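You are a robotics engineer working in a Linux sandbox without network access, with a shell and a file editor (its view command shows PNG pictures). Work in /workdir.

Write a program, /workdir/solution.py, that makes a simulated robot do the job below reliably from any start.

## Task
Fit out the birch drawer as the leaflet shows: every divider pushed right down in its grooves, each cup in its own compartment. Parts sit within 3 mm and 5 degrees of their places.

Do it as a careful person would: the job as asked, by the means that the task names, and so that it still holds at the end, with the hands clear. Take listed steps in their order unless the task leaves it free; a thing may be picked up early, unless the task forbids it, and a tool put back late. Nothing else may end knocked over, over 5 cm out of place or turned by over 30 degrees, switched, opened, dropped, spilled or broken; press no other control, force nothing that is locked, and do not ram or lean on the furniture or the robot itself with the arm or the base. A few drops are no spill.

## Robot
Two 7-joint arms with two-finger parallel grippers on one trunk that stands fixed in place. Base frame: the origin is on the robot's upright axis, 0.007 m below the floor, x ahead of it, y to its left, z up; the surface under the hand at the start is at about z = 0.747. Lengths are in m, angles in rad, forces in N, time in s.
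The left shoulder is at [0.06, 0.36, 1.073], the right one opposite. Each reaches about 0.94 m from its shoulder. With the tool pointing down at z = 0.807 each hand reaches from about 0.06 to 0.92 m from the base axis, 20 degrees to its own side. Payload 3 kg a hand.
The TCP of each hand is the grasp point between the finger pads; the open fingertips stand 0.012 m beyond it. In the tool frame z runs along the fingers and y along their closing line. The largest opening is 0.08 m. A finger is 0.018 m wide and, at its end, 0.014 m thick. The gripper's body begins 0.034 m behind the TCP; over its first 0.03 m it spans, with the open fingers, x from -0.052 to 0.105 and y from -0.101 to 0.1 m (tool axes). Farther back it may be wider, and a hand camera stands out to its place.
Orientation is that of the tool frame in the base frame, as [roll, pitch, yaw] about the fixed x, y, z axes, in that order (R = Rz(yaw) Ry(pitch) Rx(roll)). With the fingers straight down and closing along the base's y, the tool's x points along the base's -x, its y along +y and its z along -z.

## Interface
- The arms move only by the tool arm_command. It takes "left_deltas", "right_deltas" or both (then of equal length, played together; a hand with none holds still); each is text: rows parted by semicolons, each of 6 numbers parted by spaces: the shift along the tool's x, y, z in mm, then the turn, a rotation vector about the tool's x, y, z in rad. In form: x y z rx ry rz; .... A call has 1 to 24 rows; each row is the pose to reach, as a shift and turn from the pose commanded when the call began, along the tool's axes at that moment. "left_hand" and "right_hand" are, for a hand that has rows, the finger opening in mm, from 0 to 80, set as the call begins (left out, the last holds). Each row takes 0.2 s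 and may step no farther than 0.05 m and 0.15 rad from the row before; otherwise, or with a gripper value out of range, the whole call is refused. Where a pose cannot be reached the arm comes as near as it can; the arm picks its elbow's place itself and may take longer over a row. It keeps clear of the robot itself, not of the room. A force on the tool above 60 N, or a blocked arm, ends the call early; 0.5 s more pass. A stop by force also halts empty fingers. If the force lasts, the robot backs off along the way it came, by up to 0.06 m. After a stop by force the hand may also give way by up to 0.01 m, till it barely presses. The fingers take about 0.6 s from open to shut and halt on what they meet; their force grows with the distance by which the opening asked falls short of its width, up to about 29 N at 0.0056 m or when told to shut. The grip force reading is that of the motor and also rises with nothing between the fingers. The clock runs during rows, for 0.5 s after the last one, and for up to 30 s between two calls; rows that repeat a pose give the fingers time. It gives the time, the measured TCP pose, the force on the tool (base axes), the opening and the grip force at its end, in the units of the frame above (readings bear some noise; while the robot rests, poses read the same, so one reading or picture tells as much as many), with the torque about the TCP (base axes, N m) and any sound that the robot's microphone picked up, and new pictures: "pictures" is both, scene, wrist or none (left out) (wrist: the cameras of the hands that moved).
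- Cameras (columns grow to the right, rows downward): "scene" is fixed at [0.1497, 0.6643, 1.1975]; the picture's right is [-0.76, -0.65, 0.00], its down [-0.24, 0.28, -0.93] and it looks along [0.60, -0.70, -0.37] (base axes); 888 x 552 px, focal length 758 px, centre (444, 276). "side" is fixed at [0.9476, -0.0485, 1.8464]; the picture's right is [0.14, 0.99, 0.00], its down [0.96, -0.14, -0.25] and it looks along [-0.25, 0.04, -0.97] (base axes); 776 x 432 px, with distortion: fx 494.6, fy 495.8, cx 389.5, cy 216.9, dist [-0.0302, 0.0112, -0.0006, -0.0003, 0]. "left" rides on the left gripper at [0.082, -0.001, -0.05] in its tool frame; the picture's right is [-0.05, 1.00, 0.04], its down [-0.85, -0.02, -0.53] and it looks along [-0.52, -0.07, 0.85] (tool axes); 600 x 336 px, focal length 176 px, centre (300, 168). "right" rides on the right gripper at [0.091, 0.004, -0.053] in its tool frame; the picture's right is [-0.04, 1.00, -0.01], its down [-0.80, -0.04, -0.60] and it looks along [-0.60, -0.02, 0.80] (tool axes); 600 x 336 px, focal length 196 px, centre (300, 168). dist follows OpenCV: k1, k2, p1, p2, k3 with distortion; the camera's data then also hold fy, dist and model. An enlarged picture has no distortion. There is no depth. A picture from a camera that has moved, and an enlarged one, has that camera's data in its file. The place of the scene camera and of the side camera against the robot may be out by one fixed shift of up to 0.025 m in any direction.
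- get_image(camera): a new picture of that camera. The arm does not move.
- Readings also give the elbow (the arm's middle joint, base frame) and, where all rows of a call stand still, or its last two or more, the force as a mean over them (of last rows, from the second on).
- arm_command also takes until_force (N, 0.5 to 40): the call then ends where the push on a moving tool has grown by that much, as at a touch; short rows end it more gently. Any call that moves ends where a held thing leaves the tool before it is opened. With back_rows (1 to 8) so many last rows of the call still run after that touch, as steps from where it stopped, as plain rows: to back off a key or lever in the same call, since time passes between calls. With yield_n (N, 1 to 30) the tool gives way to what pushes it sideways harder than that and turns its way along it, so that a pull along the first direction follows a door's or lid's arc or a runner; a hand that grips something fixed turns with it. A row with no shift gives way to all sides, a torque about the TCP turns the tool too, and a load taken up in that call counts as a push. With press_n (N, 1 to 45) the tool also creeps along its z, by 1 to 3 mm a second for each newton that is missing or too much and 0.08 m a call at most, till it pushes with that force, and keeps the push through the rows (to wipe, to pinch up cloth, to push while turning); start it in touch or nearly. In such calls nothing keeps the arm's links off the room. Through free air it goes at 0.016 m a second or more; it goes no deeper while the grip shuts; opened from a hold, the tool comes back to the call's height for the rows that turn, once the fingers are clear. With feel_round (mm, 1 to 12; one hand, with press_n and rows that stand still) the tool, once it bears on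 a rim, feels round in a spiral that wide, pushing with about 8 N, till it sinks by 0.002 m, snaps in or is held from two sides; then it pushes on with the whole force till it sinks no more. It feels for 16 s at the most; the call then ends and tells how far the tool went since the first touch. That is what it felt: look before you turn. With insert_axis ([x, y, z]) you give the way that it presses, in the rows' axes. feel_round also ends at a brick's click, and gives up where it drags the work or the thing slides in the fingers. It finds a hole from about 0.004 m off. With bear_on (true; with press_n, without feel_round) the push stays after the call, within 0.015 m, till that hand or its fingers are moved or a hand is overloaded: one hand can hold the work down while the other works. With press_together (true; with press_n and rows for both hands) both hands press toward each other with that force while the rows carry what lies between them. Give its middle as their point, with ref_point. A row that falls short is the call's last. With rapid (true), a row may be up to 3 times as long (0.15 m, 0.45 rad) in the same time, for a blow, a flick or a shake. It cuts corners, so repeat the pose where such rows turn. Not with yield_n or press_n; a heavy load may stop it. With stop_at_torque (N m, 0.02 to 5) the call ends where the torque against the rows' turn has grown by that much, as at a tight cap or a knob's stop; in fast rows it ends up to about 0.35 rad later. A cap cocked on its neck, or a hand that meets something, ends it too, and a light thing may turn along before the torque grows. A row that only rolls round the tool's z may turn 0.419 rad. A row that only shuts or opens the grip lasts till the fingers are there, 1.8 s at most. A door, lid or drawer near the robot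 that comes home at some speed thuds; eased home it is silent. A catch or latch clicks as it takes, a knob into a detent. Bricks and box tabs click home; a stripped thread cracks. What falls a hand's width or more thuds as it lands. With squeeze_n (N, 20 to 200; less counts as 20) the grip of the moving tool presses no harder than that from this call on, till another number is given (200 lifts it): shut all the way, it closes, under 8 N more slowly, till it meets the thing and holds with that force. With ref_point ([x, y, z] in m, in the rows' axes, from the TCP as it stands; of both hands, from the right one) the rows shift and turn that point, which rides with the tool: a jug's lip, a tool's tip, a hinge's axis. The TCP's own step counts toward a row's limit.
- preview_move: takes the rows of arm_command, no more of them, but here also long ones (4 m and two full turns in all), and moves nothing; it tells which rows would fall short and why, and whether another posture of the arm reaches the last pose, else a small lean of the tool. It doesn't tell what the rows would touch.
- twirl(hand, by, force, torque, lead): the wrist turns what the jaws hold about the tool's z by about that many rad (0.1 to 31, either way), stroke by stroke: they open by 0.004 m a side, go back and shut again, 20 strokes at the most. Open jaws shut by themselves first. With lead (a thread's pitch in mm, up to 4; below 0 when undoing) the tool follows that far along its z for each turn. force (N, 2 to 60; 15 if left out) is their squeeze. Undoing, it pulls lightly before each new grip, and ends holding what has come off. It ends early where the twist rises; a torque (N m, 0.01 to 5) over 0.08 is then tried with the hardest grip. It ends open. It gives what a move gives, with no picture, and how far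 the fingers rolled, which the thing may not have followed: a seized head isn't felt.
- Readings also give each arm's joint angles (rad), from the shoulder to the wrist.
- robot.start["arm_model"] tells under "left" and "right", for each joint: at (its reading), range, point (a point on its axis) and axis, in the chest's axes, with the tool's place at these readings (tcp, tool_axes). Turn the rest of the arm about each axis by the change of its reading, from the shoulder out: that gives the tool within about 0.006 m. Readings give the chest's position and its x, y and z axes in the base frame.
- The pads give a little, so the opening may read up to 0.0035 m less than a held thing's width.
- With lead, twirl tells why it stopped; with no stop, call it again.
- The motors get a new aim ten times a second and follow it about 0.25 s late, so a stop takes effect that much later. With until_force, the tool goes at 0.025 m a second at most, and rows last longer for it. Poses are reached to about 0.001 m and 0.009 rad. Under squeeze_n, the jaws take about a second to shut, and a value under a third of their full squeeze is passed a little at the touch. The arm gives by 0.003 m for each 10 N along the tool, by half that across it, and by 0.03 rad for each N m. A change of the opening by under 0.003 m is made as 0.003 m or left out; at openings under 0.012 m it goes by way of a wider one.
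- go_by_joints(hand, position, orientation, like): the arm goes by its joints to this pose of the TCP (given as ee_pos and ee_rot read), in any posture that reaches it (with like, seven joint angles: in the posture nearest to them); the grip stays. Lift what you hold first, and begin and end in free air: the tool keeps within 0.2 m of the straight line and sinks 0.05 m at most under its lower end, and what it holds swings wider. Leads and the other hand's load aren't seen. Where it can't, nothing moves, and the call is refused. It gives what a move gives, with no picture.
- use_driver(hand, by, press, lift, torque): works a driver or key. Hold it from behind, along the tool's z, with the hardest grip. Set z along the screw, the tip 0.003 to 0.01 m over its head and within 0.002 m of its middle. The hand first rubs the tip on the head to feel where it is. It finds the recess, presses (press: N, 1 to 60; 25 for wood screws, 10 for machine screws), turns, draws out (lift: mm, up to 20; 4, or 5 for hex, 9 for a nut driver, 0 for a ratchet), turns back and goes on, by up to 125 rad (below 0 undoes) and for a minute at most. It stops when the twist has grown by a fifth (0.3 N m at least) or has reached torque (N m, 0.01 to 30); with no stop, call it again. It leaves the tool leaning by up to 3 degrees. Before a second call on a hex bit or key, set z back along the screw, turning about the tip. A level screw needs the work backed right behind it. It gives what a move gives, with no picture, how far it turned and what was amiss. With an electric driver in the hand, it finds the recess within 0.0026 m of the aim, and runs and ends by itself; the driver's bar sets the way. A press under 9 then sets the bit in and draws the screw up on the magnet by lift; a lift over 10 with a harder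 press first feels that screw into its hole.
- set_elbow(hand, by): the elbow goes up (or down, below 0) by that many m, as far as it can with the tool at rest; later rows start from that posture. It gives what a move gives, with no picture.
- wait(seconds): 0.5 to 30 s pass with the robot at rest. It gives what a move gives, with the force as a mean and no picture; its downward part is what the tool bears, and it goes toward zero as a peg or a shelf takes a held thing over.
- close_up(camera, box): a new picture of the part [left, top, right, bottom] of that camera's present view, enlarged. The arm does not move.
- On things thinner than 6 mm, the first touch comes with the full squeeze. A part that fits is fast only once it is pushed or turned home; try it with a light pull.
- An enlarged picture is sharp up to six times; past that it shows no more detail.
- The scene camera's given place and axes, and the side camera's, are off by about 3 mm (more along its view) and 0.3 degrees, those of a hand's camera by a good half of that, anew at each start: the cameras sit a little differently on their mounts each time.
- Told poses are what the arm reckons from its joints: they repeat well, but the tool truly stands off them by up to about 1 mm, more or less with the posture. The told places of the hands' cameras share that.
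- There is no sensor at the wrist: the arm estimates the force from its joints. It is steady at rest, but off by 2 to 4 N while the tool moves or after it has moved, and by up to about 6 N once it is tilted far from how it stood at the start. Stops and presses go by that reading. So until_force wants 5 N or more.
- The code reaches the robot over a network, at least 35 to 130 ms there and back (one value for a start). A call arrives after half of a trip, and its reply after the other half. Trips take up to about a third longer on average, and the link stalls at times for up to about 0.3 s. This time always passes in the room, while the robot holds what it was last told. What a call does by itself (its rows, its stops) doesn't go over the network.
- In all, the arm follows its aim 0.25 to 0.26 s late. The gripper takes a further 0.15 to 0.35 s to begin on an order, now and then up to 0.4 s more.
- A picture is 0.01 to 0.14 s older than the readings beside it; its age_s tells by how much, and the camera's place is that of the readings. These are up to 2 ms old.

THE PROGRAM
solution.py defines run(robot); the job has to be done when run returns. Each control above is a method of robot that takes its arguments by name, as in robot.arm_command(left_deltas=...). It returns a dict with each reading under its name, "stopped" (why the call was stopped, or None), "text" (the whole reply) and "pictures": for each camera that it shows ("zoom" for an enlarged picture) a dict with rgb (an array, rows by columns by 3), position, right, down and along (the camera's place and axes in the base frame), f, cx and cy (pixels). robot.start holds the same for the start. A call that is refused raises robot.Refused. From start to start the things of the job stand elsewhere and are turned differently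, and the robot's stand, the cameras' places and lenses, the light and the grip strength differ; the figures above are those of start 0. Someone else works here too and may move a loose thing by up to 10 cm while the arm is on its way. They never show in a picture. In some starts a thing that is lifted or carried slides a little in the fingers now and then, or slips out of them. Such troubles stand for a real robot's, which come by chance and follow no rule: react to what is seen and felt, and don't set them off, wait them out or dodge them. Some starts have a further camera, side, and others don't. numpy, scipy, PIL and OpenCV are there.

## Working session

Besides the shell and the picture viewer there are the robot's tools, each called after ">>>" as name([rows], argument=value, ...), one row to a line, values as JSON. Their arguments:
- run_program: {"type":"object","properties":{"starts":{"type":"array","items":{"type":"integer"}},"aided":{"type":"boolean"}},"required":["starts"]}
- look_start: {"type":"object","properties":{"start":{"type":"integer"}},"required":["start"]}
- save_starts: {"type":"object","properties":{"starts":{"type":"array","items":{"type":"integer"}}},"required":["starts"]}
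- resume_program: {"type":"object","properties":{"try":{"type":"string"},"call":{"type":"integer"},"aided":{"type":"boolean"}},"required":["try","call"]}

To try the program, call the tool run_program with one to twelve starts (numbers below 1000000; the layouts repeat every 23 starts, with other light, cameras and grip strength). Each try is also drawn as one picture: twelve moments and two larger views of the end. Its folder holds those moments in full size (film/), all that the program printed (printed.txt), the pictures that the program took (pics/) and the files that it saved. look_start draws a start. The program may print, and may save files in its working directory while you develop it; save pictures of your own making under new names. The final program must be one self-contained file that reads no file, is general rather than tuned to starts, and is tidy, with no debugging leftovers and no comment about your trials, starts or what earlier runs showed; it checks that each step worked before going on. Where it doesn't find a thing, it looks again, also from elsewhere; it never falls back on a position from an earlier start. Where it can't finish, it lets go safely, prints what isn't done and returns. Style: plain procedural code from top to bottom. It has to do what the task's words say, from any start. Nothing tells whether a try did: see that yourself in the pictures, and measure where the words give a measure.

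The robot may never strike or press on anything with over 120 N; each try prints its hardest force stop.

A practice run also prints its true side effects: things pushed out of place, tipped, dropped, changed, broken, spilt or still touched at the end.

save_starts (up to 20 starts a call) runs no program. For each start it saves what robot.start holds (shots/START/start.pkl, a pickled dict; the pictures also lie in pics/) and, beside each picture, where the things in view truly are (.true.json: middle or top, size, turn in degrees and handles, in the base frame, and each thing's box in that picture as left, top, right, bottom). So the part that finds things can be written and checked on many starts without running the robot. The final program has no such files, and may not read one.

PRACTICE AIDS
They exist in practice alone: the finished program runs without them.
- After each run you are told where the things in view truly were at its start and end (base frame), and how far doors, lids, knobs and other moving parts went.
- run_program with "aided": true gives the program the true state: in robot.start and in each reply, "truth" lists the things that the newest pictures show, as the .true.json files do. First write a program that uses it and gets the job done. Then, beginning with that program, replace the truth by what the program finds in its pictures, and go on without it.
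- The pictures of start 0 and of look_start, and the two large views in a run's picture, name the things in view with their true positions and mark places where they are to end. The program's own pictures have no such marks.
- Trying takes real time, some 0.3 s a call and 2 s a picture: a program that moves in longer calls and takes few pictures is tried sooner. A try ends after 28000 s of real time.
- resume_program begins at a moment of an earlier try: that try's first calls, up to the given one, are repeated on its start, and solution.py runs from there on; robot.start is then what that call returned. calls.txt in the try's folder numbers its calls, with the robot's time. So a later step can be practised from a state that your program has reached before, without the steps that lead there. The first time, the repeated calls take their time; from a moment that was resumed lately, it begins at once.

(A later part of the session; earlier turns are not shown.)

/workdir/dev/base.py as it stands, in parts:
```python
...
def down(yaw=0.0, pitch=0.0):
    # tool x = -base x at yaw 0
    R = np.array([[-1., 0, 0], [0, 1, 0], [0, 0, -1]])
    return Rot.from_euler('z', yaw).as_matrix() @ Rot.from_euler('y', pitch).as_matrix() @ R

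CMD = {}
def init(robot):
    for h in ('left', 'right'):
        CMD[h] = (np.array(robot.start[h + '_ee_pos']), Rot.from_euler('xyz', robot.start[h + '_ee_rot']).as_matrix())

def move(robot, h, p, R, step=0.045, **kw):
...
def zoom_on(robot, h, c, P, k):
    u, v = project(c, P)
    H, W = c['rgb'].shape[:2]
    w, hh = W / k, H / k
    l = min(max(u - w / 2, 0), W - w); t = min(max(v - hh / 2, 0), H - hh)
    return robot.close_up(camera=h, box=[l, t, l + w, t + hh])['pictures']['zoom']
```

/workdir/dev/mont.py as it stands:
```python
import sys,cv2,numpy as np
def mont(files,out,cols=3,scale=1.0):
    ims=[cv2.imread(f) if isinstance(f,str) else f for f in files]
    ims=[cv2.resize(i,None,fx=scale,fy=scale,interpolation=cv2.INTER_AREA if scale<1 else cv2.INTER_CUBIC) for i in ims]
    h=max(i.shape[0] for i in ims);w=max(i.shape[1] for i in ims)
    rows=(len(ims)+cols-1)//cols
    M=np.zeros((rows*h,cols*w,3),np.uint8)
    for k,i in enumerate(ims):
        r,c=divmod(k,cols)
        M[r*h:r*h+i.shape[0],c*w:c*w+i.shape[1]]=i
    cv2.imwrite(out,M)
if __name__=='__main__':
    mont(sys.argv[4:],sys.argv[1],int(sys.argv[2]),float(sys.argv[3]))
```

View /workdir/dev/m.png

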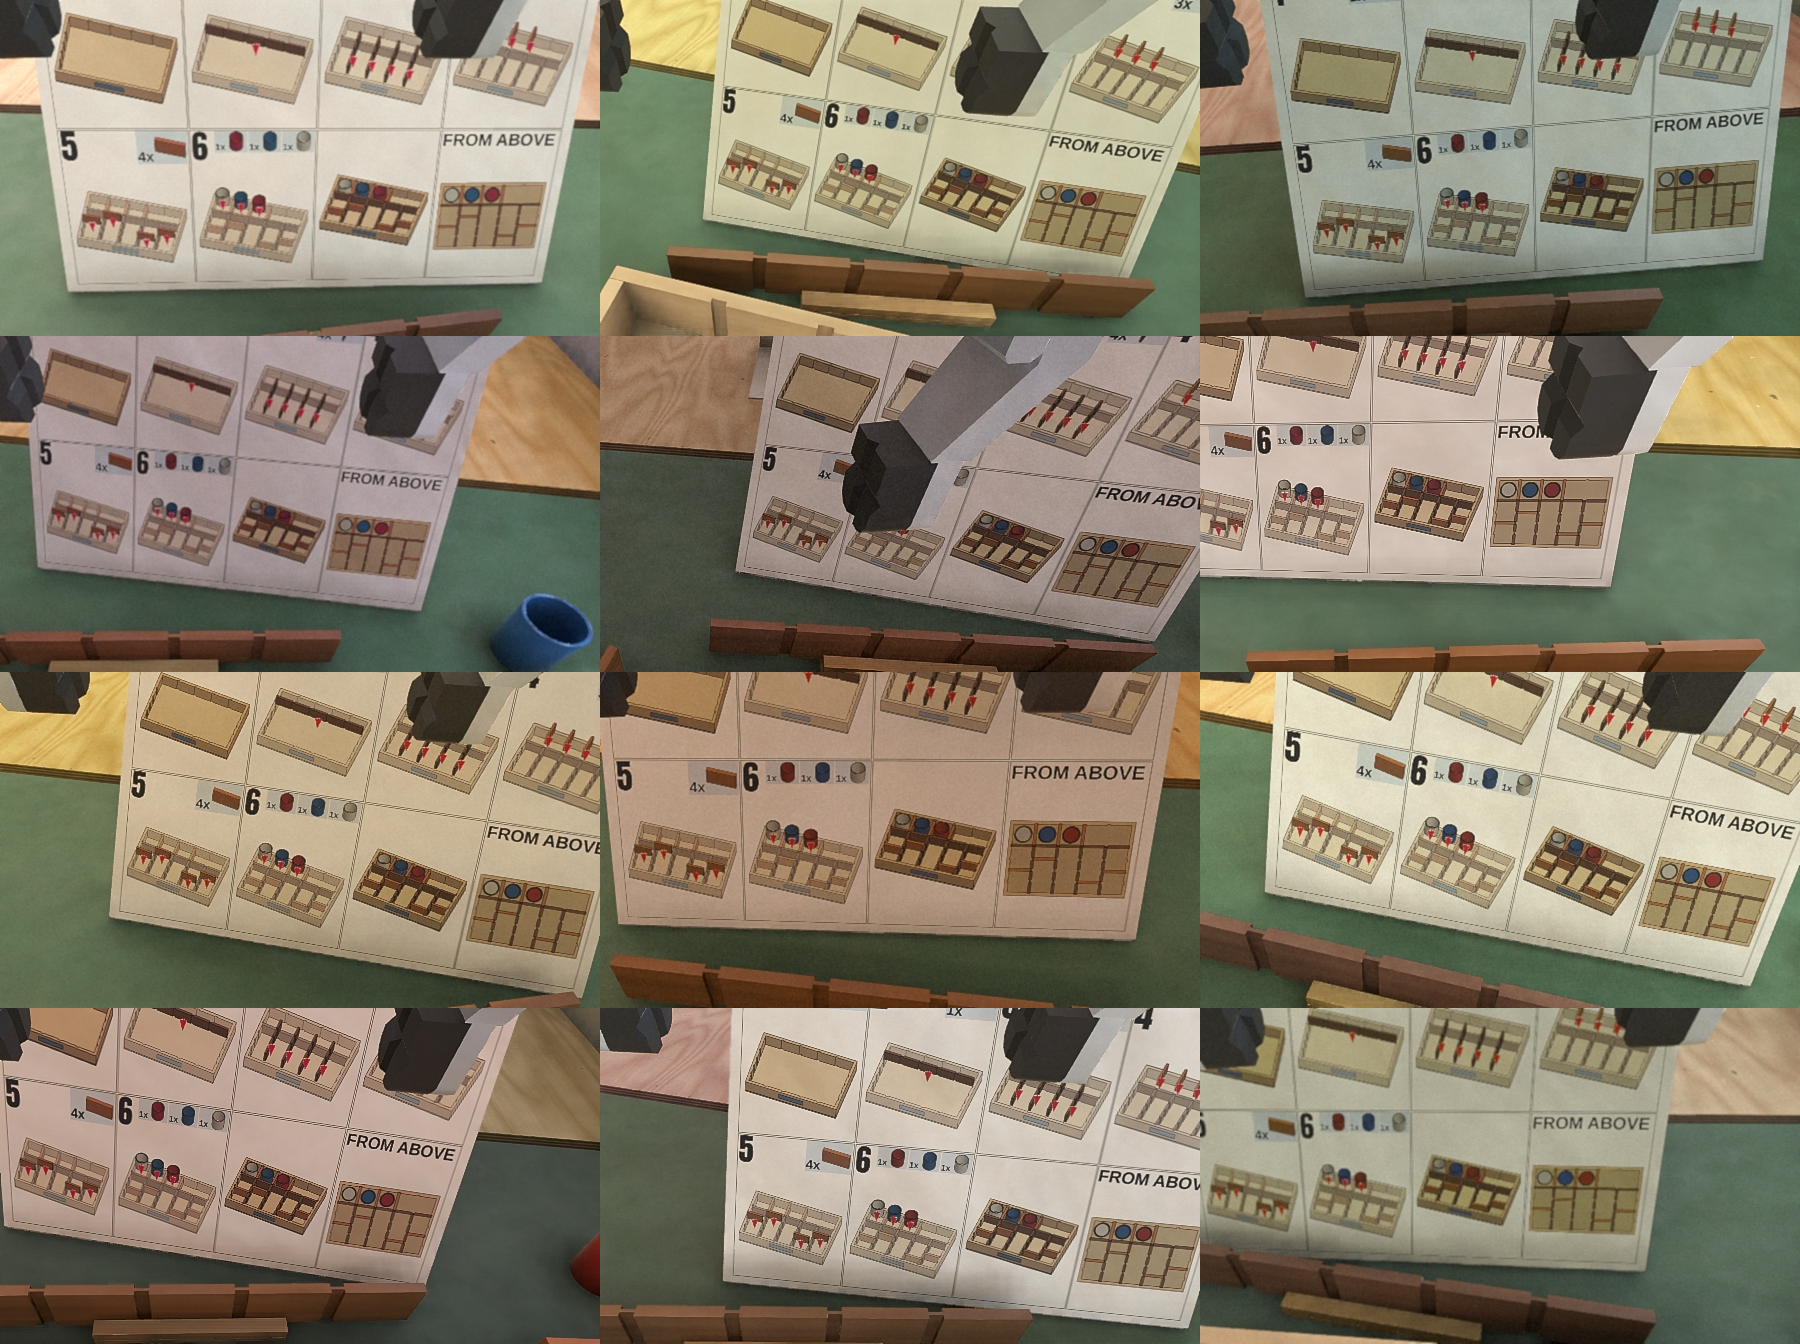

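```bash
cd /workdir && python3 -c "
import sys; sys.path.insert(0,'dev')
from mont import *
mont([cv2.imread(f'runs/003_start{i}/pics/{n}.png')[::-1,::-1] for i in (0,4,7,9) for n in ('004_left','005_right')],'dev/m.png',2,1.0)
"
cat dev/base.py > solution.py; cat >> solution.py <<'EOF'
def run(robot):
    init(robot)
    T = {t['name']: t for t in robot.start['truth']}
    d = np.array(T['birch drawer']['centre']); top = T['birch drawer']['foot_top_z'][1]
    L, W, _ = T['birch drawer']['size']
    yaw = np.radians(T['birch drawer']['yaw'] % 180 - 90)
    ex = np.array([np.cos(yaw), np.sin(yaw), 0]); ey = np.array([-np.sin(yaw), np.cos(yaw), 0])
    h = 'left'
    c = robot.start['pictures'][h]
    p0, R0 = CMD[h]
    off = R0.T @ (c['position'] - p0)
    def look(P, hgt, ks, yw=yaw):
        R = down(yw, 0.5)
        move(robot, h, np.array([P[0], P[1], top + hgt]) - R @ off, R)
        robot.wait(seconds=0.5)
        c = robot.get_image(camera=h)['pictures'][h]
        for k in ks: zoom_on(robot, h, c, [P[0], P[1], top], k)
    move(robot, 'right', [0.5, -0.5, 1.10], down(0, 0.0))
    look(d, 0.25, [1.5])
    for a, b in [(-1, 1), (0, 1), (1, 1), (1, 0), (1, -1), (0, -1), (-1, -1), (-1, 0)]:
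        look(d + a * ex * (W / 2 - 0.03) + b * ey * (L / 2 - 0.06), 0.2, [4])
    g = np.mean([t['centre'] for t in robot.start['truth'] if t['name'] == 'grooved divider'], 0)
    look(g, 0.2, [2, 6], 0)
    look(T['long drawer rail']['centre'], 0.25, [2, 6], 0)
    r = move(robot, 'left', [0.84, d[1]-0.18, 0.93], down(0, -0.1))
    robot.wait(seconds=0.5)
    c = robot.get_image(camera='left')['pictures']['left']
    move(robot, 'left', [0.5, 0.4, 1.10], down(0, 0.0))
    h = 'right'
    c = robot.start['pictures'][h]
    off = Rot.from_euler('xyz', robot.start['right_ee_rot']).as_matrix().T @ (c['position'] - robot.start['right_ee_pos'])
    g = np.mean([t['centre'] for t in robot.start['truth'] if t['name'] == 'short divider'], 0)
    look(g, 0.2, [1.5, 4], 0)
    look(T['white organizer cup']['centre'], 0.2, [4], 0)
EOF
```

```text
[ WARN:0@0.019] global loadsave.cpp:275 findDecoder imread_('runs/003_start4/pics/004_left.png'): can't open/read file: check file path/integrity
Traceback (most recent call last):
  File "<string>", line 4, in <module>
    mont([cv2.imread(f'runs/003_start{i}/pics/{n}.png')[::-1,::-1] for i in (0,4,7,9) for n in ('004_left','005_right')],'dev/m.png',2,1.0)
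          ~~~~~~~~~~~~~~~~~~~~~~~~~~~~~~~~~~~~~~~~~~~~~^^^^^^^^^^^
TypeError: 'NoneType' object is not subscriptable
```

View /workdir/dev/m.png

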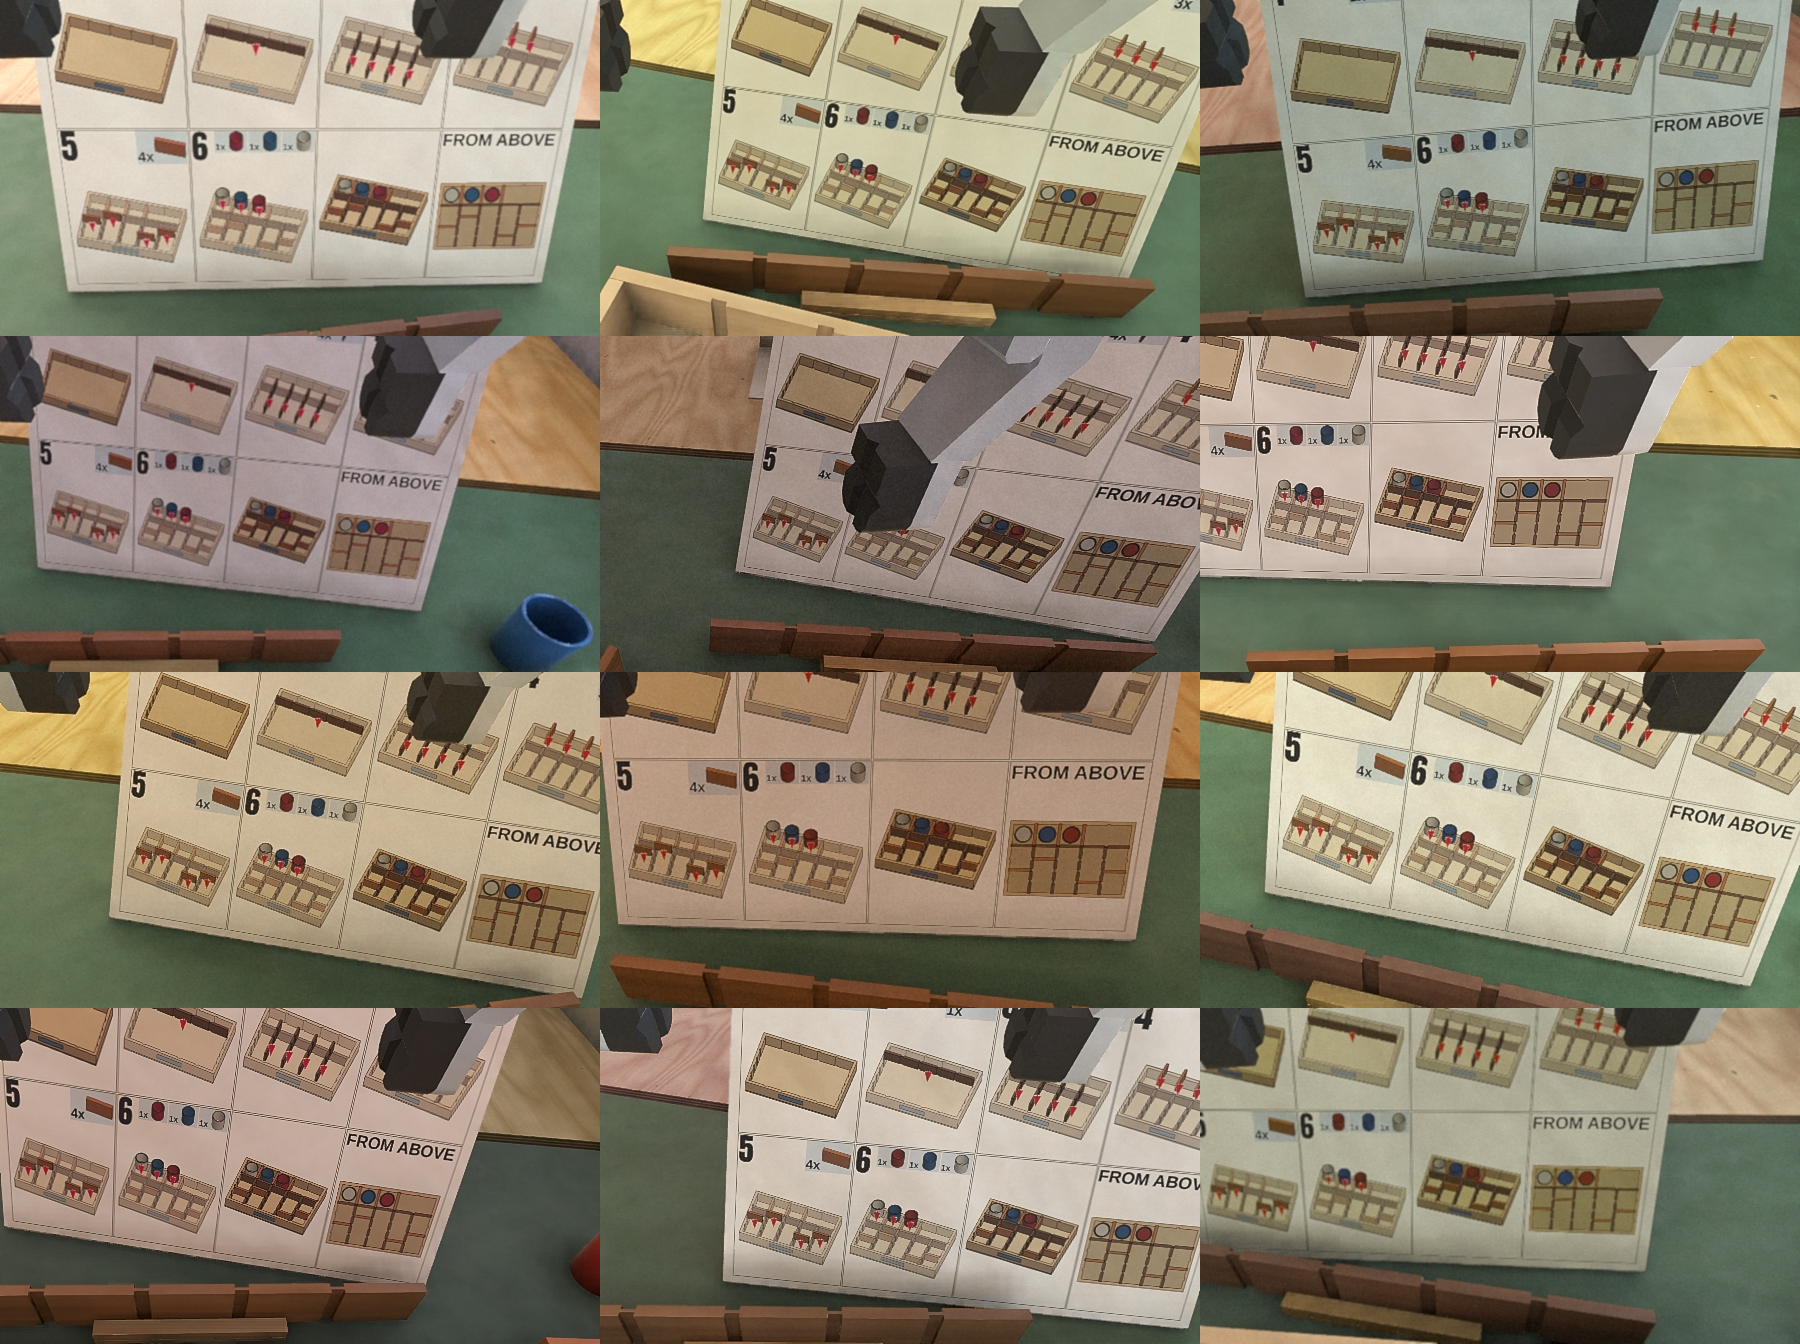

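>>> run_program(starts=[0], aided=true)

```text
start 0: the program ran to its end; ended at 46 s after 60 calls; force stops 0; side effects: none; picture: runs/004_start0/film.png
truly, at the start (base frame, m): birch drawer middle [0.682, 0.014, 0.775], turned -88.0 degrees; long drawer rail middle [0.849, 0.003, 0.773], turned 94.0 degrees; grooved divider middle [0.729, 0.385, 0.773], turned -169.0 degrees; grooved divider middle [0.737, 0.344, 0.773], turned -169.0 degrees; grooved divider middle [0.745, 0.303, 0.773], turned -169.0 degrees; grooved divider middle [0.753, 0.262, 0.773], turned -169.0 degrees; short divider middle [0.554, -0.254, 0.773], turned -101.0 degrees; short divider middle [0.592, -0.261, 0.773], turned -101.0 degrees; short divider middle [0.63, -0.269, 0.773], turned -101.0 degrees; short divider middle [0.668, -0.276, 0.773], turned -101.0 degrees; short divider middle [0.707, -0.284, 0.773], turned -101.0 degrees; short divider middle [0.745, -0.291, 0.773], turned -101.0 degrees; short divider middle [0.783, -0.298, 0.773], turned -101.0 degrees; white organizer cup middle [0.654, -0.386, 0.776], turned -106.0 degrees; blue organizer cup middle [0.944, -0.441, 0.776], turned -52.0 degrees; red organizer cup middle [0.798, -0.437, 0.776], turned -105.0 degrees
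truly, at the end (base frame, m): birch drawer middle [0.682, 0.014, 0.775], turned -88.0 degrees; long drawer rail middle [0.849, 0.003, 0.773], turned 94.0 degrees; grooved divider middle [0.729, 0.385, 0.773], turned -169.0 degrees; grooved divider middle [0.737, 0.344, 0.773], turned -169.0 degrees; grooved divider middle [0.745, 0.303, 0.773], turned -169.0 degrees; grooved divider middle [0.753, 0.262, 0.773], turned -169.0 degrees; short divider middle [0.554, -0.254, 0.773], turned -101.0 degrees; short divider middle [0.592, -0.261, 0.773], turned -101.0 degrees; short divider middle [0.63, -0.269, 0.773], turned -101.0 degrees; short divider middle [0.668, -0.276, 0.773], turned -101.0 degrees; short divider middle [0.707, -0.284, 0.773], turned -101.0 degrees; short divider middle [0.745, -0.291, 0.773], turned -101.0 degrees; short divider middle [0.783, -0.298, 0.773], turned -101.0 degrees; white organizer cup middle [0.654, -0.386, 0.776], turned -106.0 degrees; blue organizer cup middle [0.944, -0.441, 0.776], turned -52.0 degrees; red organizer cup middle [0.798, -0.437, 0.776], turned -105.0 degrees
```

```bash
cd /workdir && ls runs/004_start0/pics | grep png | tr '\n' ' '; ls runs/003_start4/pics | grep png| tr '\n' ' '; cat > dev/util.py <<'EOF'
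import json,cv2,numpy as np,glob
from mont import mont
def load(f):
    f=f.replace('.png','').replace('.json','')
    c=json.load(open(f+'.json'))
    for k in ('position','right','down','along'): c[k]=np.array(c[k])
    c['rgb']=cv2.imread(f+'.png')[:,:,::-1].copy()
    return c
def project(c, P):
    d = np.asarray(P, float) - c['position']
    z = d @ c['along']
    return np.stack([c['cx'] + c['f'] * (d @ c['right']) / z, c['cy'] + c['f'] * (d @ c['down']) / z], -1)
def ortho(c,o,u,v,w,h,res):
    a=(np.arange(w)-(w-1)/2)*res;b=(np.arange(h)-(h-1)/2)*res
    P=np.array(o)+a[None,:,None]*np.array(u)+b[:,None,None]*np.array(v)
    uv=(project(c,P)-0.5).astype(np.float32)
    return cv2.remap(c['rgb'],uv[...,0],uv[...,1],cv2.INTER_CUBIC)
EOF
python3 -c "
import sys; sys.path.insert(0,'dev')
from util import *
fs=sorted(glob.glob('runs/004_start0/pics/*zoom.png'))
mont([cv2.imread(f)[::-1,::-1] for f in fs[:15]],'dev/a1.png',3,1.0)
"
```

```text
000_left.png 000_right.png 000_scene.png 000_side.png 004_left.png 005_zoom.png 009_left.png 010_zoom.png 013_left.png 014_zoom.png 018_left.png 019_zoom.png 022_left.png 023_zoom.png 027_left.png 028_zoom.png 031_left.png 032_zoom.png 036_left.png 037_zoom.png 040_left.png 041_zoom.png 045_left.png 046_zoom.png 047_zoom.png 050_left.png 051_zoom.png 052_zoom.png 056_left.png 061_right.png 062_zoom.png 063_zoom.png 067_right.png 068_zoom.png 000_left.png 000_right.png 000_scene.png 000_side.png 005_left.png 006_right.png 009_left.png 010_zoom.png 
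```

View /workdir/dev/a1.png

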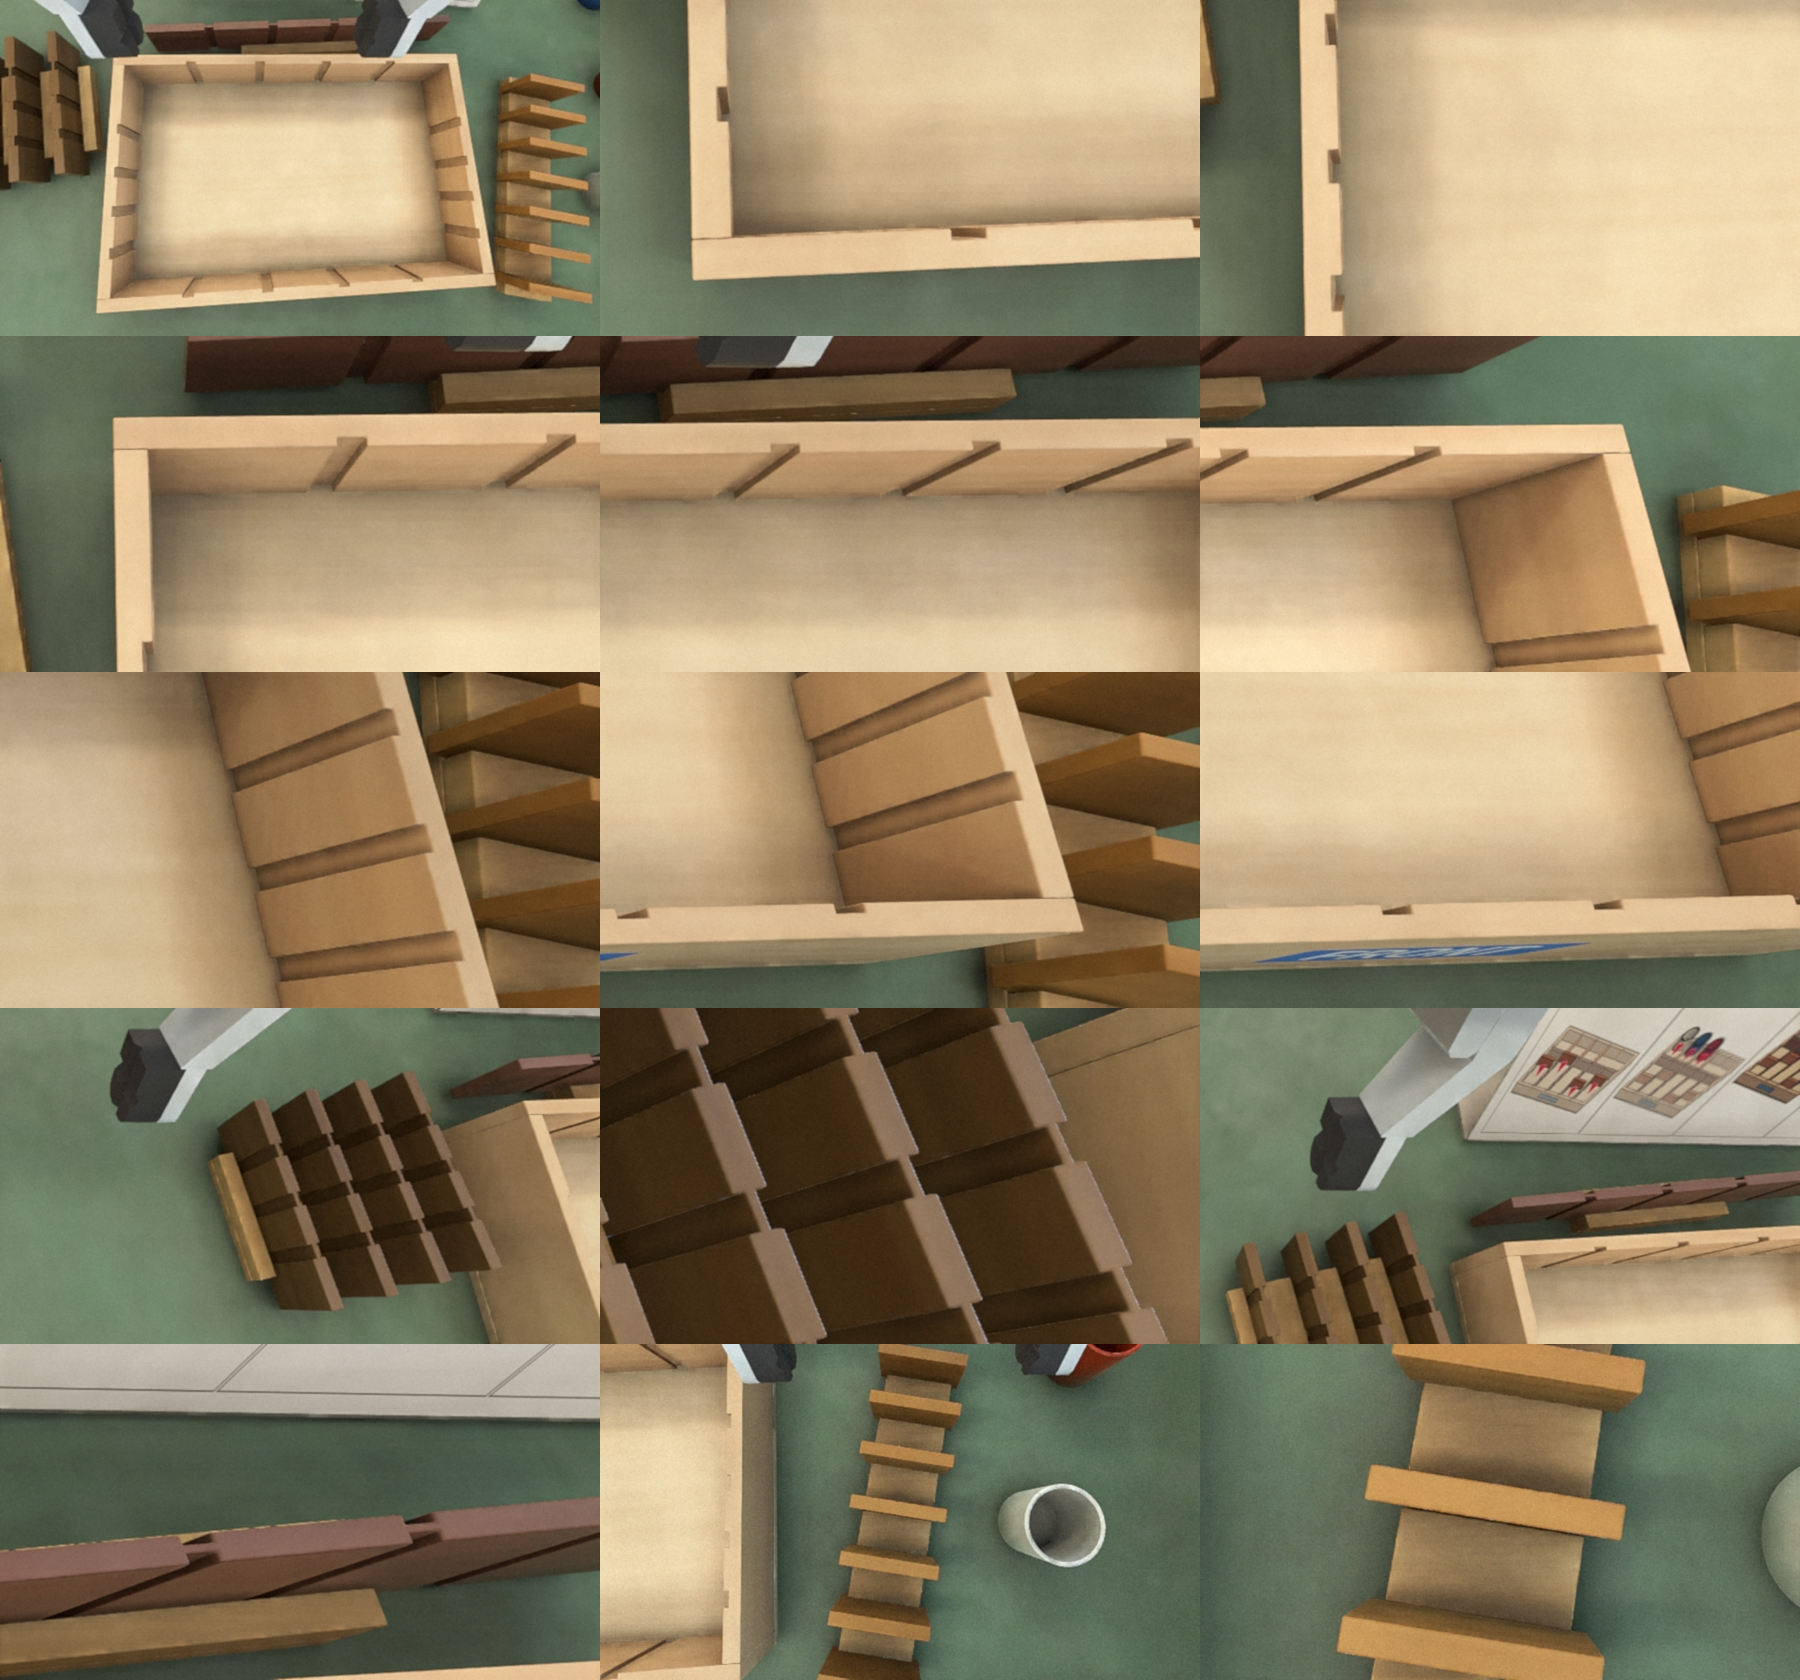

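```bash
cd /workdir && for f in runs/004_start0/pics/*_left.json runs/004_start0/pics/*_right.json; do echo $(basename $f) $(python3 -c "import json;d=json.load(open('$f'));print(d['position'],d['along'])"); done; head -20 runs/004_start0/calls.txt
```

```text
000_left.json [0.5891, 0.1963, 1.0866] [0.5234, -0.0656, -0.8495]
004_left.json [0.6573, 0.0591, 1.0626] [0.1761, -0.0648, -0.9823]
009_left.json [0.5687, 0.1828, 1.0009] [0.1764, -0.0648, -0.9822]
013_left.json [0.66, 0.185, 1.0124] [0.1763, -0.065, -0.9822]
018_left.json [0.704, 0.1869, 1.0179] [0.1769, -0.0651, -0.9821]
022_left.json [0.7019, 0.1769, 1.0179] [0.1767, -0.0652, -0.9821]
027_left.json [0.7013, 0.1732, 1.0179] [0.1766, -0.0648, -0.9822]
031_left.json [0.61, 0.1707, 1.0058] [0.1761, -0.0649, -0.9823]
036_left.json [0.5191, 0.1683, 0.9947] [0.1762, -0.0653, -0.9822]
040_left.json [0.5153, 0.2953, 0.994] [0.1761, -0.0647, -0.9822]
045_left.json [0.6678, 0.6064, 1.014] [0.1748, -0.0618, -0.9827]
050_left.json [0.7123, 0.4554, 1.0425] [0.1762, -0.0648, -0.9822]
056_left.json [0.6276, 0.2874, 0.9488] [0.6978, -0.0702, -0.7128]
000_right.json [0.503, -0.3352, 1.1409] [0.5963, -0.0182, -0.8026]
061_right.json [0.6677, -0.2766, 1.0027] [0.1412, -0.0181, -0.9898]
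067_right.json [0.6535, -0.3861, 1.0033] [0.1409, -0.0185, -0.9899]
1 1.6 s arm_command
2 3.5 s arm_command
3 4.6 s wait
4 4.7 s get_image
5 4.8 s close_up
6 6.6 s arm_command
7 7.7 s wait
8 7.8 s get_image
9 8.0 s close_up
10 9.3 s arm_command
11 10.4 s wait
12 10.5 s get_image
13 10.6 s close_up
14 11.9 s arm_command
15 13.0 s wait
16 13.1 s get_image
17 13.2 s close_up
18 14.0 s arm_command
19 15.1 s wait
20 15.2 s get_image
```

```bash
cd /workdir && cat dev/base.py > solution.py; cat >> solution.py <<'EOF'
def run(robot):
    init(robot)
    h='right'
    def show(tag, r):
        p, R = CMD[h]
        Rm = Rot.from_euler('xyz', r[h+'_ee_rot']).as_matrix()
        print(tag, 't', r['time_s'], 'dp', np.round((np.array(r[h+'_ee_pos'])-p)*1000,2), 'dr', np.round(Rot.from_matrix(Rm@R.T).as_rotvec()*1000,1), 'F', r[h+'_force'], r['stopped'])
    r = move(robot, h, [0.70, -0.10, 0.95], down(np.pi/2)); show('big', r)
    print(r[h+'_joint angles'])
    for i in range(3): show('wait', robot.wait(seconds=0.5))
    for i in range(4):
        r = move(robot, h, CMD[h][0]+[0.0002,0,0], CMD[h][1]); show('x+', r)
    for i in range(4):
        r = move(robot, h, CMD[h][0]+[0,-0.0003,0], CMD[h][1]); show('y-', r)
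    for i in range(4):
        r = move(robot, h, CMD[h][0], down(np.pi/2-0.002*(i+1))); show('yaw-', r)
    for i in range(3):
        r = move(robot, h, CMD[h][0]+[0,0,-0.01], CMD[h][1]); show('z-', r)
    show('wait', robot.wait(seconds=2))
    r = robot.preview_move(right_deltas='0 -100 0 0 0 0; 0 100 0 0 0 0; 0 200 0 0 0 0')
    print(r.keys(), r['text'])
    r = move(robot, h, [0.90, -0.10, 0.95], down(np.pi/2)); show('far', r)
    print(r['text'][-500:]); print(r[h+'_joint angles'], [k for k in r.keys()])
    r = robot.arm_command(right_deltas='0 0 0 0 0 0'); show('zero', r)
    r = robot.go_by_joints(hand=h, position=[0.55,0.05,0.95], orientation=list(Rot.from_matrix(down(0.7)).as_euler('xyz')))
    CMD[h]=(np.array([0.55,0.05,0.95]),down(0.7)); show('joints', r); print(r[h+'_joint angles'])
    c = robot.start['pictures']['scene']
    zoom_on(robot,'scene',c,[0.55,0.05,1.0],2.5)
    r = move(robot, h, [0.55,0.05,0.95], down(0.7+np.pi/2), right_hand=10); show('big', r)
    zoom_on(robot,'scene',c,[0.55,0.05,1.0],2.5)
    c = robot.get_image(camera=h)['pictures'][h]
    zoom_on(robot,h,c,[0.55,0.05,0.95],3)
EOF
sed -i 's/^    h=.right.$/    h="right"; move(robot,"left",[0.5,0.6,1.1],down())/' solution.py
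```

```text
(no output)
```

>>> run_program(starts=[0])

```text
start 0: the program ran to its end; ended at 34 s after 30 calls; force stops 0; side effects: none; picture: runs/005_start0/film.png
truly, at the start (base frame, m): birch drawer middle [0.682, 0.014, 0.775], turned -88.0 degrees; long drawer rail middle [0.849, 0.003, 0.773], turned 94.0 degrees; grooved divider middle [0.729, 0.385, 0.773], turned -169.0 degrees; grooved divider middle [0.737, 0.344, 0.773], turned -169.0 degrees; grooved divider middle [0.745, 0.303, 0.773], turned -169.0 degrees; grooved divider middle [0.753, 0.262, 0.773], turned -169.0 degrees; short divider middle [0.554, -0.254, 0.773], turned -101.0 degrees; short divider middle [0.592, -0.261, 0.773], turned -101.0 degrees; short divider middle [0.63, -0.269, 0.773], turned -101.0 degrees; short divider middle [0.668, -0.276, 0.773], turned -101.0 degrees; short divider middle [0.707, -0.284, 0.773], turned -101.0 degrees; short divider middle [0.745, -0.291, 0.773], turned -101.0 degrees; short divider middle [0.783, -0.298, 0.773], turned -101.0 degrees; white organizer cup middle [0.654, -0.386, 0.776], turned -106.0 degrees; blue organizer cup middle [0.944, -0.441, 0.776], turned -52.0 degrees; red organizer cup middle [0.798, -0.437, 0.776], turned -105.0 degrees
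truly, at the end (base frame, m): birch drawer middle [0.682, 0.014, 0.775], turned -88.0 degrees; long drawer rail middle [0.849, 0.003, 0.773], turned 94.0 degrees; grooved divider middle [0.729, 0.385, 0.773], turned -169.0 degrees; grooved divider middle [0.737, 0.344, 0.773], turned -169.0 degrees; grooved divider middle [0.745, 0.303, 0.773], turned -169.0 degrees; grooved divider middle [0.753, 0.262, 0.773], turned -169.0 degrees; short divider middle [0.554, -0.254, 0.773], turned -101.0 degrees; short divider middle [0.592, -0.261, 0.773], turned -101.0 degrees; short divider middle [0.63, -0.269, 0.773], turned -101.0 degrees; short divider middle [0.668, -0.276, 0.773], turned -101.0 degrees; short divider middle [0.707, -0.284, 0.773], turned -101.0 degrees; short divider middle [0.745, -0.291, 0.773], turned -101.0 degrees; short divider middle [0.783, -0.298, 0.773], turned -101.0 degrees; white organizer cup middle [0.654, -0.386, 0.776], turned -106.0 degrees; blue organizer cup middle [0.944, -0.441, 0.776], turned -52.0 degrees; red organizer cup middle [0.798, -0.437, 0.776], turned -105.0 degrees
.8 dp [-0.5 -0.5  0.2] dr [-0.  -1.6 -2.2] F [-0.2, -0.4, -0.4] None
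x+ t 12.6 dp [-0.8 -0.5  0.2] dr [-0.  -1.6 -2.2] F [-0.2, -0.3, -0.4] None
y- t 13.4 dp [-0.8 -0.2  0.2] dr [-0.  -1.6 -2.2] F [-0.2, -0.3, -0.4] None
y- t 14.2 dp [ 0.1 -0.7  0. ] dr [-0.  -1.6 -2.2] F [-0.5, -0.8, -1.2] None
y- t 15.0 dp [ 0.1 -0.3  0. ] dr [-0.  -1.6 -0.2] F [-0.4, -0.8, -1.2] None
y- t 15.9 dp [0.1 0.  0. ] dr [-0.  -1.6 -2.2] F [-0.4, -0.7, -1.1] None
yaw- t 16.7 dp [0.1 0.  0. ] dr [-0.  -1.6 -0.2] F [-0.5, -0.7, -1.2] None
yaw- t 17.5 dp [0.1 0.  0. ] dr [-0.  -1.6  3.8] F [-0.4, -0.7, -1.2] None
yaw- t 18.3 dp [0.1 0.  0. ] dr [-0.  -1.6 -4.2] F [-0.3, 0.4, -0.5] None
yaw- t 19.1 dp [0.1 0.  0. ] dr [-0.  -1.6 -2.2] F [-0.3, 0.3, -0.5] None
z- t 20.0 dp [0.  0.1 0.4] dr [-0.  -1.6 -1.2] F [0.2, 0.0, -1.2] None
z- t 20.8 dp [-0.6 -0.2  0.5] dr [-0.  -1.6 -1.2] F [0.8, 0.8, 0.7] None
z- t 21.6 dp [-0.4 -0.2  0.2] dr [-0.  -1.6 -1.2] F [-1.4, 0.0, 0.7] None
wait t 24.2 dp [-0.4 -0.2  0.2] dr [-0.  -1.6 -1.2] F [-1.3, 0.0, 0.5] None
dict_keys(['stopped', 'text', 'every row is in reach', 'pictures']) every row is in reach
far t 26.2 dp [-79.1  -0.9 -11.8] dr [ 2.  -0.4 -0.2] F [-1.1, 0.5, -0.5] None
1, 0.5, -0.5]
right_torque: [-0.13, 0.01, -0.04]
right_grip_width: 0.0801
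right_grip_force: 0.0
right_joint angles: [0.286, 1.237, 0.164, 0.431, -0.154, 1.478, -1.216]
right_elbow: [0.3681, -0.2551, 1.0989]
right hand out of reach, approached as far as the arm can: row 4 (row 4: the arm is stretched; short by 0.04 m and 0.0 rad)
right joints allow a turn about the tool's z of: [3.316, -2.443]
chest position: [0.0001, 0.0001, 1.0729]
chest axes: [[1.0, 0.0, 0.0], [0.0, 1.0, 0.0], [0.0, 0.0, 1.0]]
[0.286, 1.237, 0.164, 0.431, -0.154, 1.478, -1.216] ['stopped', 'text', 'time_s', 'left_ee_pos', 'left_ee_rot', 'left_force', 'left_torque', 'left_grip_width', 'left_grip_force', 'left_joint angles', 'left_elbow', 'right_ee_pos', 'right_ee_rot', 'right_force', 'right_torque', 'right_grip_width', 'right_grip_force', 'right_joint angles', 'right_elbow', 'right hand out of reach, approached as far as the arm can', "right joints allow a turn about the tool's z of", 'chest position', 'chest axes', 'pictures']
zero t 27.0 dp [-79.   -1.  -11.6] dr [ 2.  -0.4 -0.2] F [-1.1, 0.6, -0.6] None
joints t 30.1 dp [-0.7  0.  -0.2] dr [-0.8 -4.6 -2.4] F [0.8, 0.1, 0.9] None
[0.757, 0.4, -0.065, 1.848, 0.028, 0.892, -0.017]
big t 33.2 dp [-0.3 -0.1  0.1] dr [-0.7 -5.3 -0.2] F [-0.4, 0.1, 0.1] None
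```

```bash
cd /workdir && head -9 runs/005_start0/printed.txt; python3 -c "
import sys; sys.path.insert(0,'dev')
from util import *
fs=sorted(glob.glob('runs/005_start0/pics/*.png'))[4:]
mont(fs,'dev/a2.png',2,0.8)
"
```

```text
big t 5.9 dp [ 0.4 -0.2 -0.1] dr [-2.  -0.6  1.8] F [-1.6, -0.4, 0.3] None
[0.195, 0.567, 0.23, 1.595, -0.148, 0.997, -1.101]
wait t 7.0 dp [-0.4 -0.6 -0.1] dr [-0.  -1.6 -2.2] F [0.5, 0.2, 0.6] None
wait t 8.1 dp [-0.4 -0.6 -0.1] dr [-0.  -1.6 -2.2] F [0.5, 0.3, 0.6] None
wait t 9.2 dp [-0.4 -0.6 -0.1] dr [-0.  -1.6 -2.2] F [0.5, 0.2, 0.6] None
x+ t 10.0 dp [ 0.1 -0.2 -0.1] dr [-0.  -1.6 -2.2] F [-0.3, -1.7, -0.8] None
x+ t 10.9 dp [-0.3 -0.5  0.2] dr [-0.  -1.6 -2.2] F [-0.1, -0.4, -0.3] None
x+ t 11.8 dp [-0.5 -0.5  0.2] dr [-0.  -1.6 -2.2] F [-0.2, -0.4, -0.4] None
x+ t 12.6 dp [-0.8 -0.5  0.2] dr [-0.  -1.6 -2.2] F [-0.2, -0.3, -0.4] None
```

View /workdir/dev/a2.png

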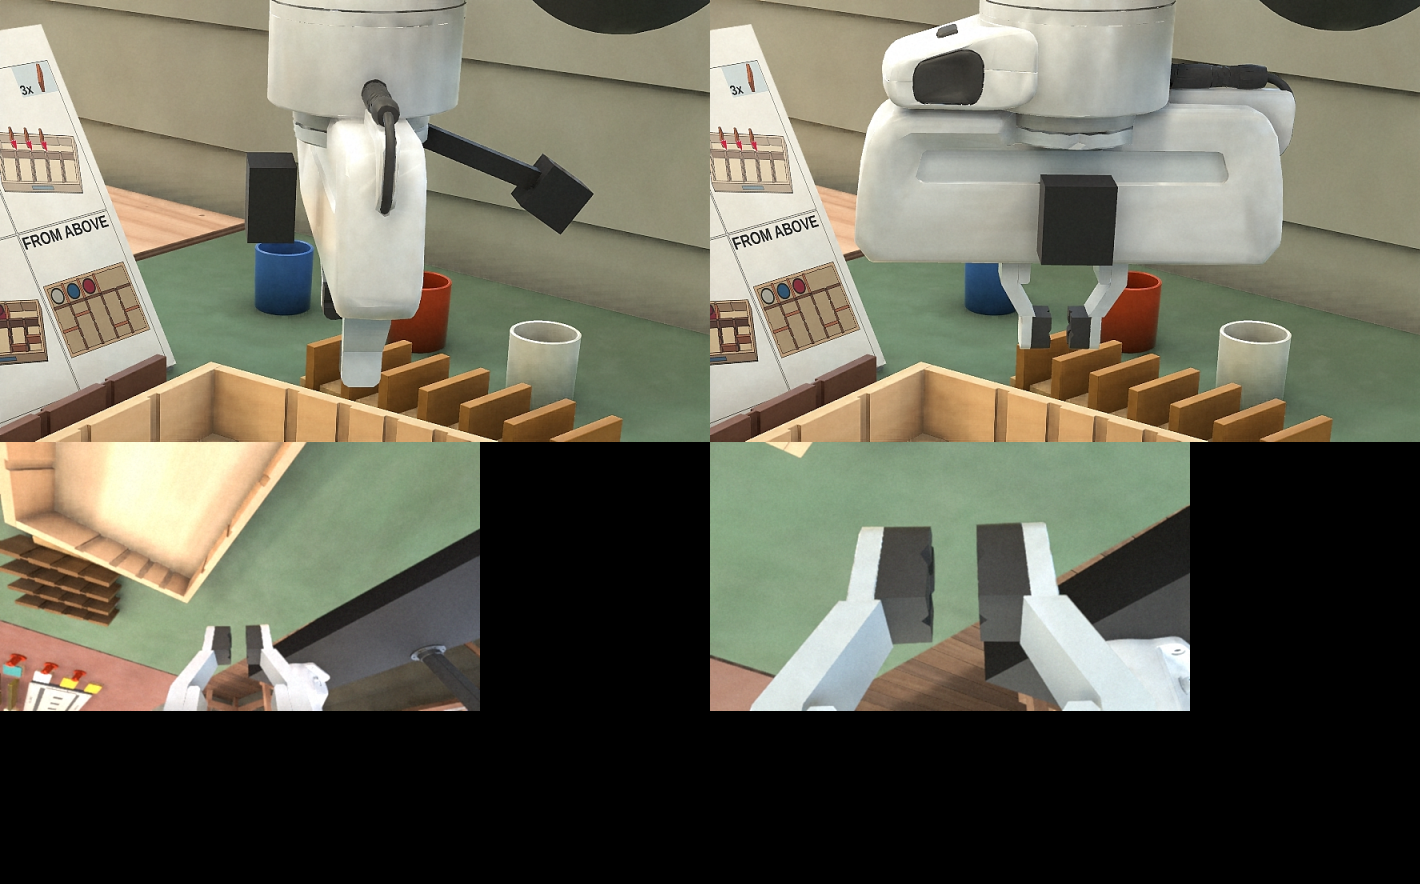

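```bash
cd /workdir && cat > dev/t2.py <<'EOF'
import sys; sys.path.insert(0,'dev')
from util import *
s=0.374/0.404
yaw=np.radians(2)
ex=np.array([np.cos(yaw),np.sin(yaw),0]);ey=np.array([-np.sin(yaw),np.cos(yaw),0])
o=np.array([0.682,0.014,0.8033])
c=load('runs/004_start0/pics/010_zoom')
a=ortho(c,o+s*(-0.105*ex+0.155*ey),-ey,-ex,1100,700,0.0001*s)
c=load('runs/004_start0/pics/047_zoom')
y2=np.radians(11);gx=np.array([np.cos(y2),np.sin(y2),0]);gy=np.array([-np.sin(y2),np.cos(y2),0])
b=ortho(c,[0.745,0.303,0.794],-gy,-gx,300,1100,0.0001*s)
b=np.rot90(b).copy()
for im in (a,b):
    for k in range(0,1100,50):
        im[:6 if k%100 else 14,k]=(0,0,255)
        if k<im.shape[0]: im[k,:6 if k%100 else 14]=(0,0,255)
cv2.imwrite('dev/a3.png',np.vstack([a,b])[:,:,::-1])
EOF
python3 dev/t2.py
```

```text
(no output)
```

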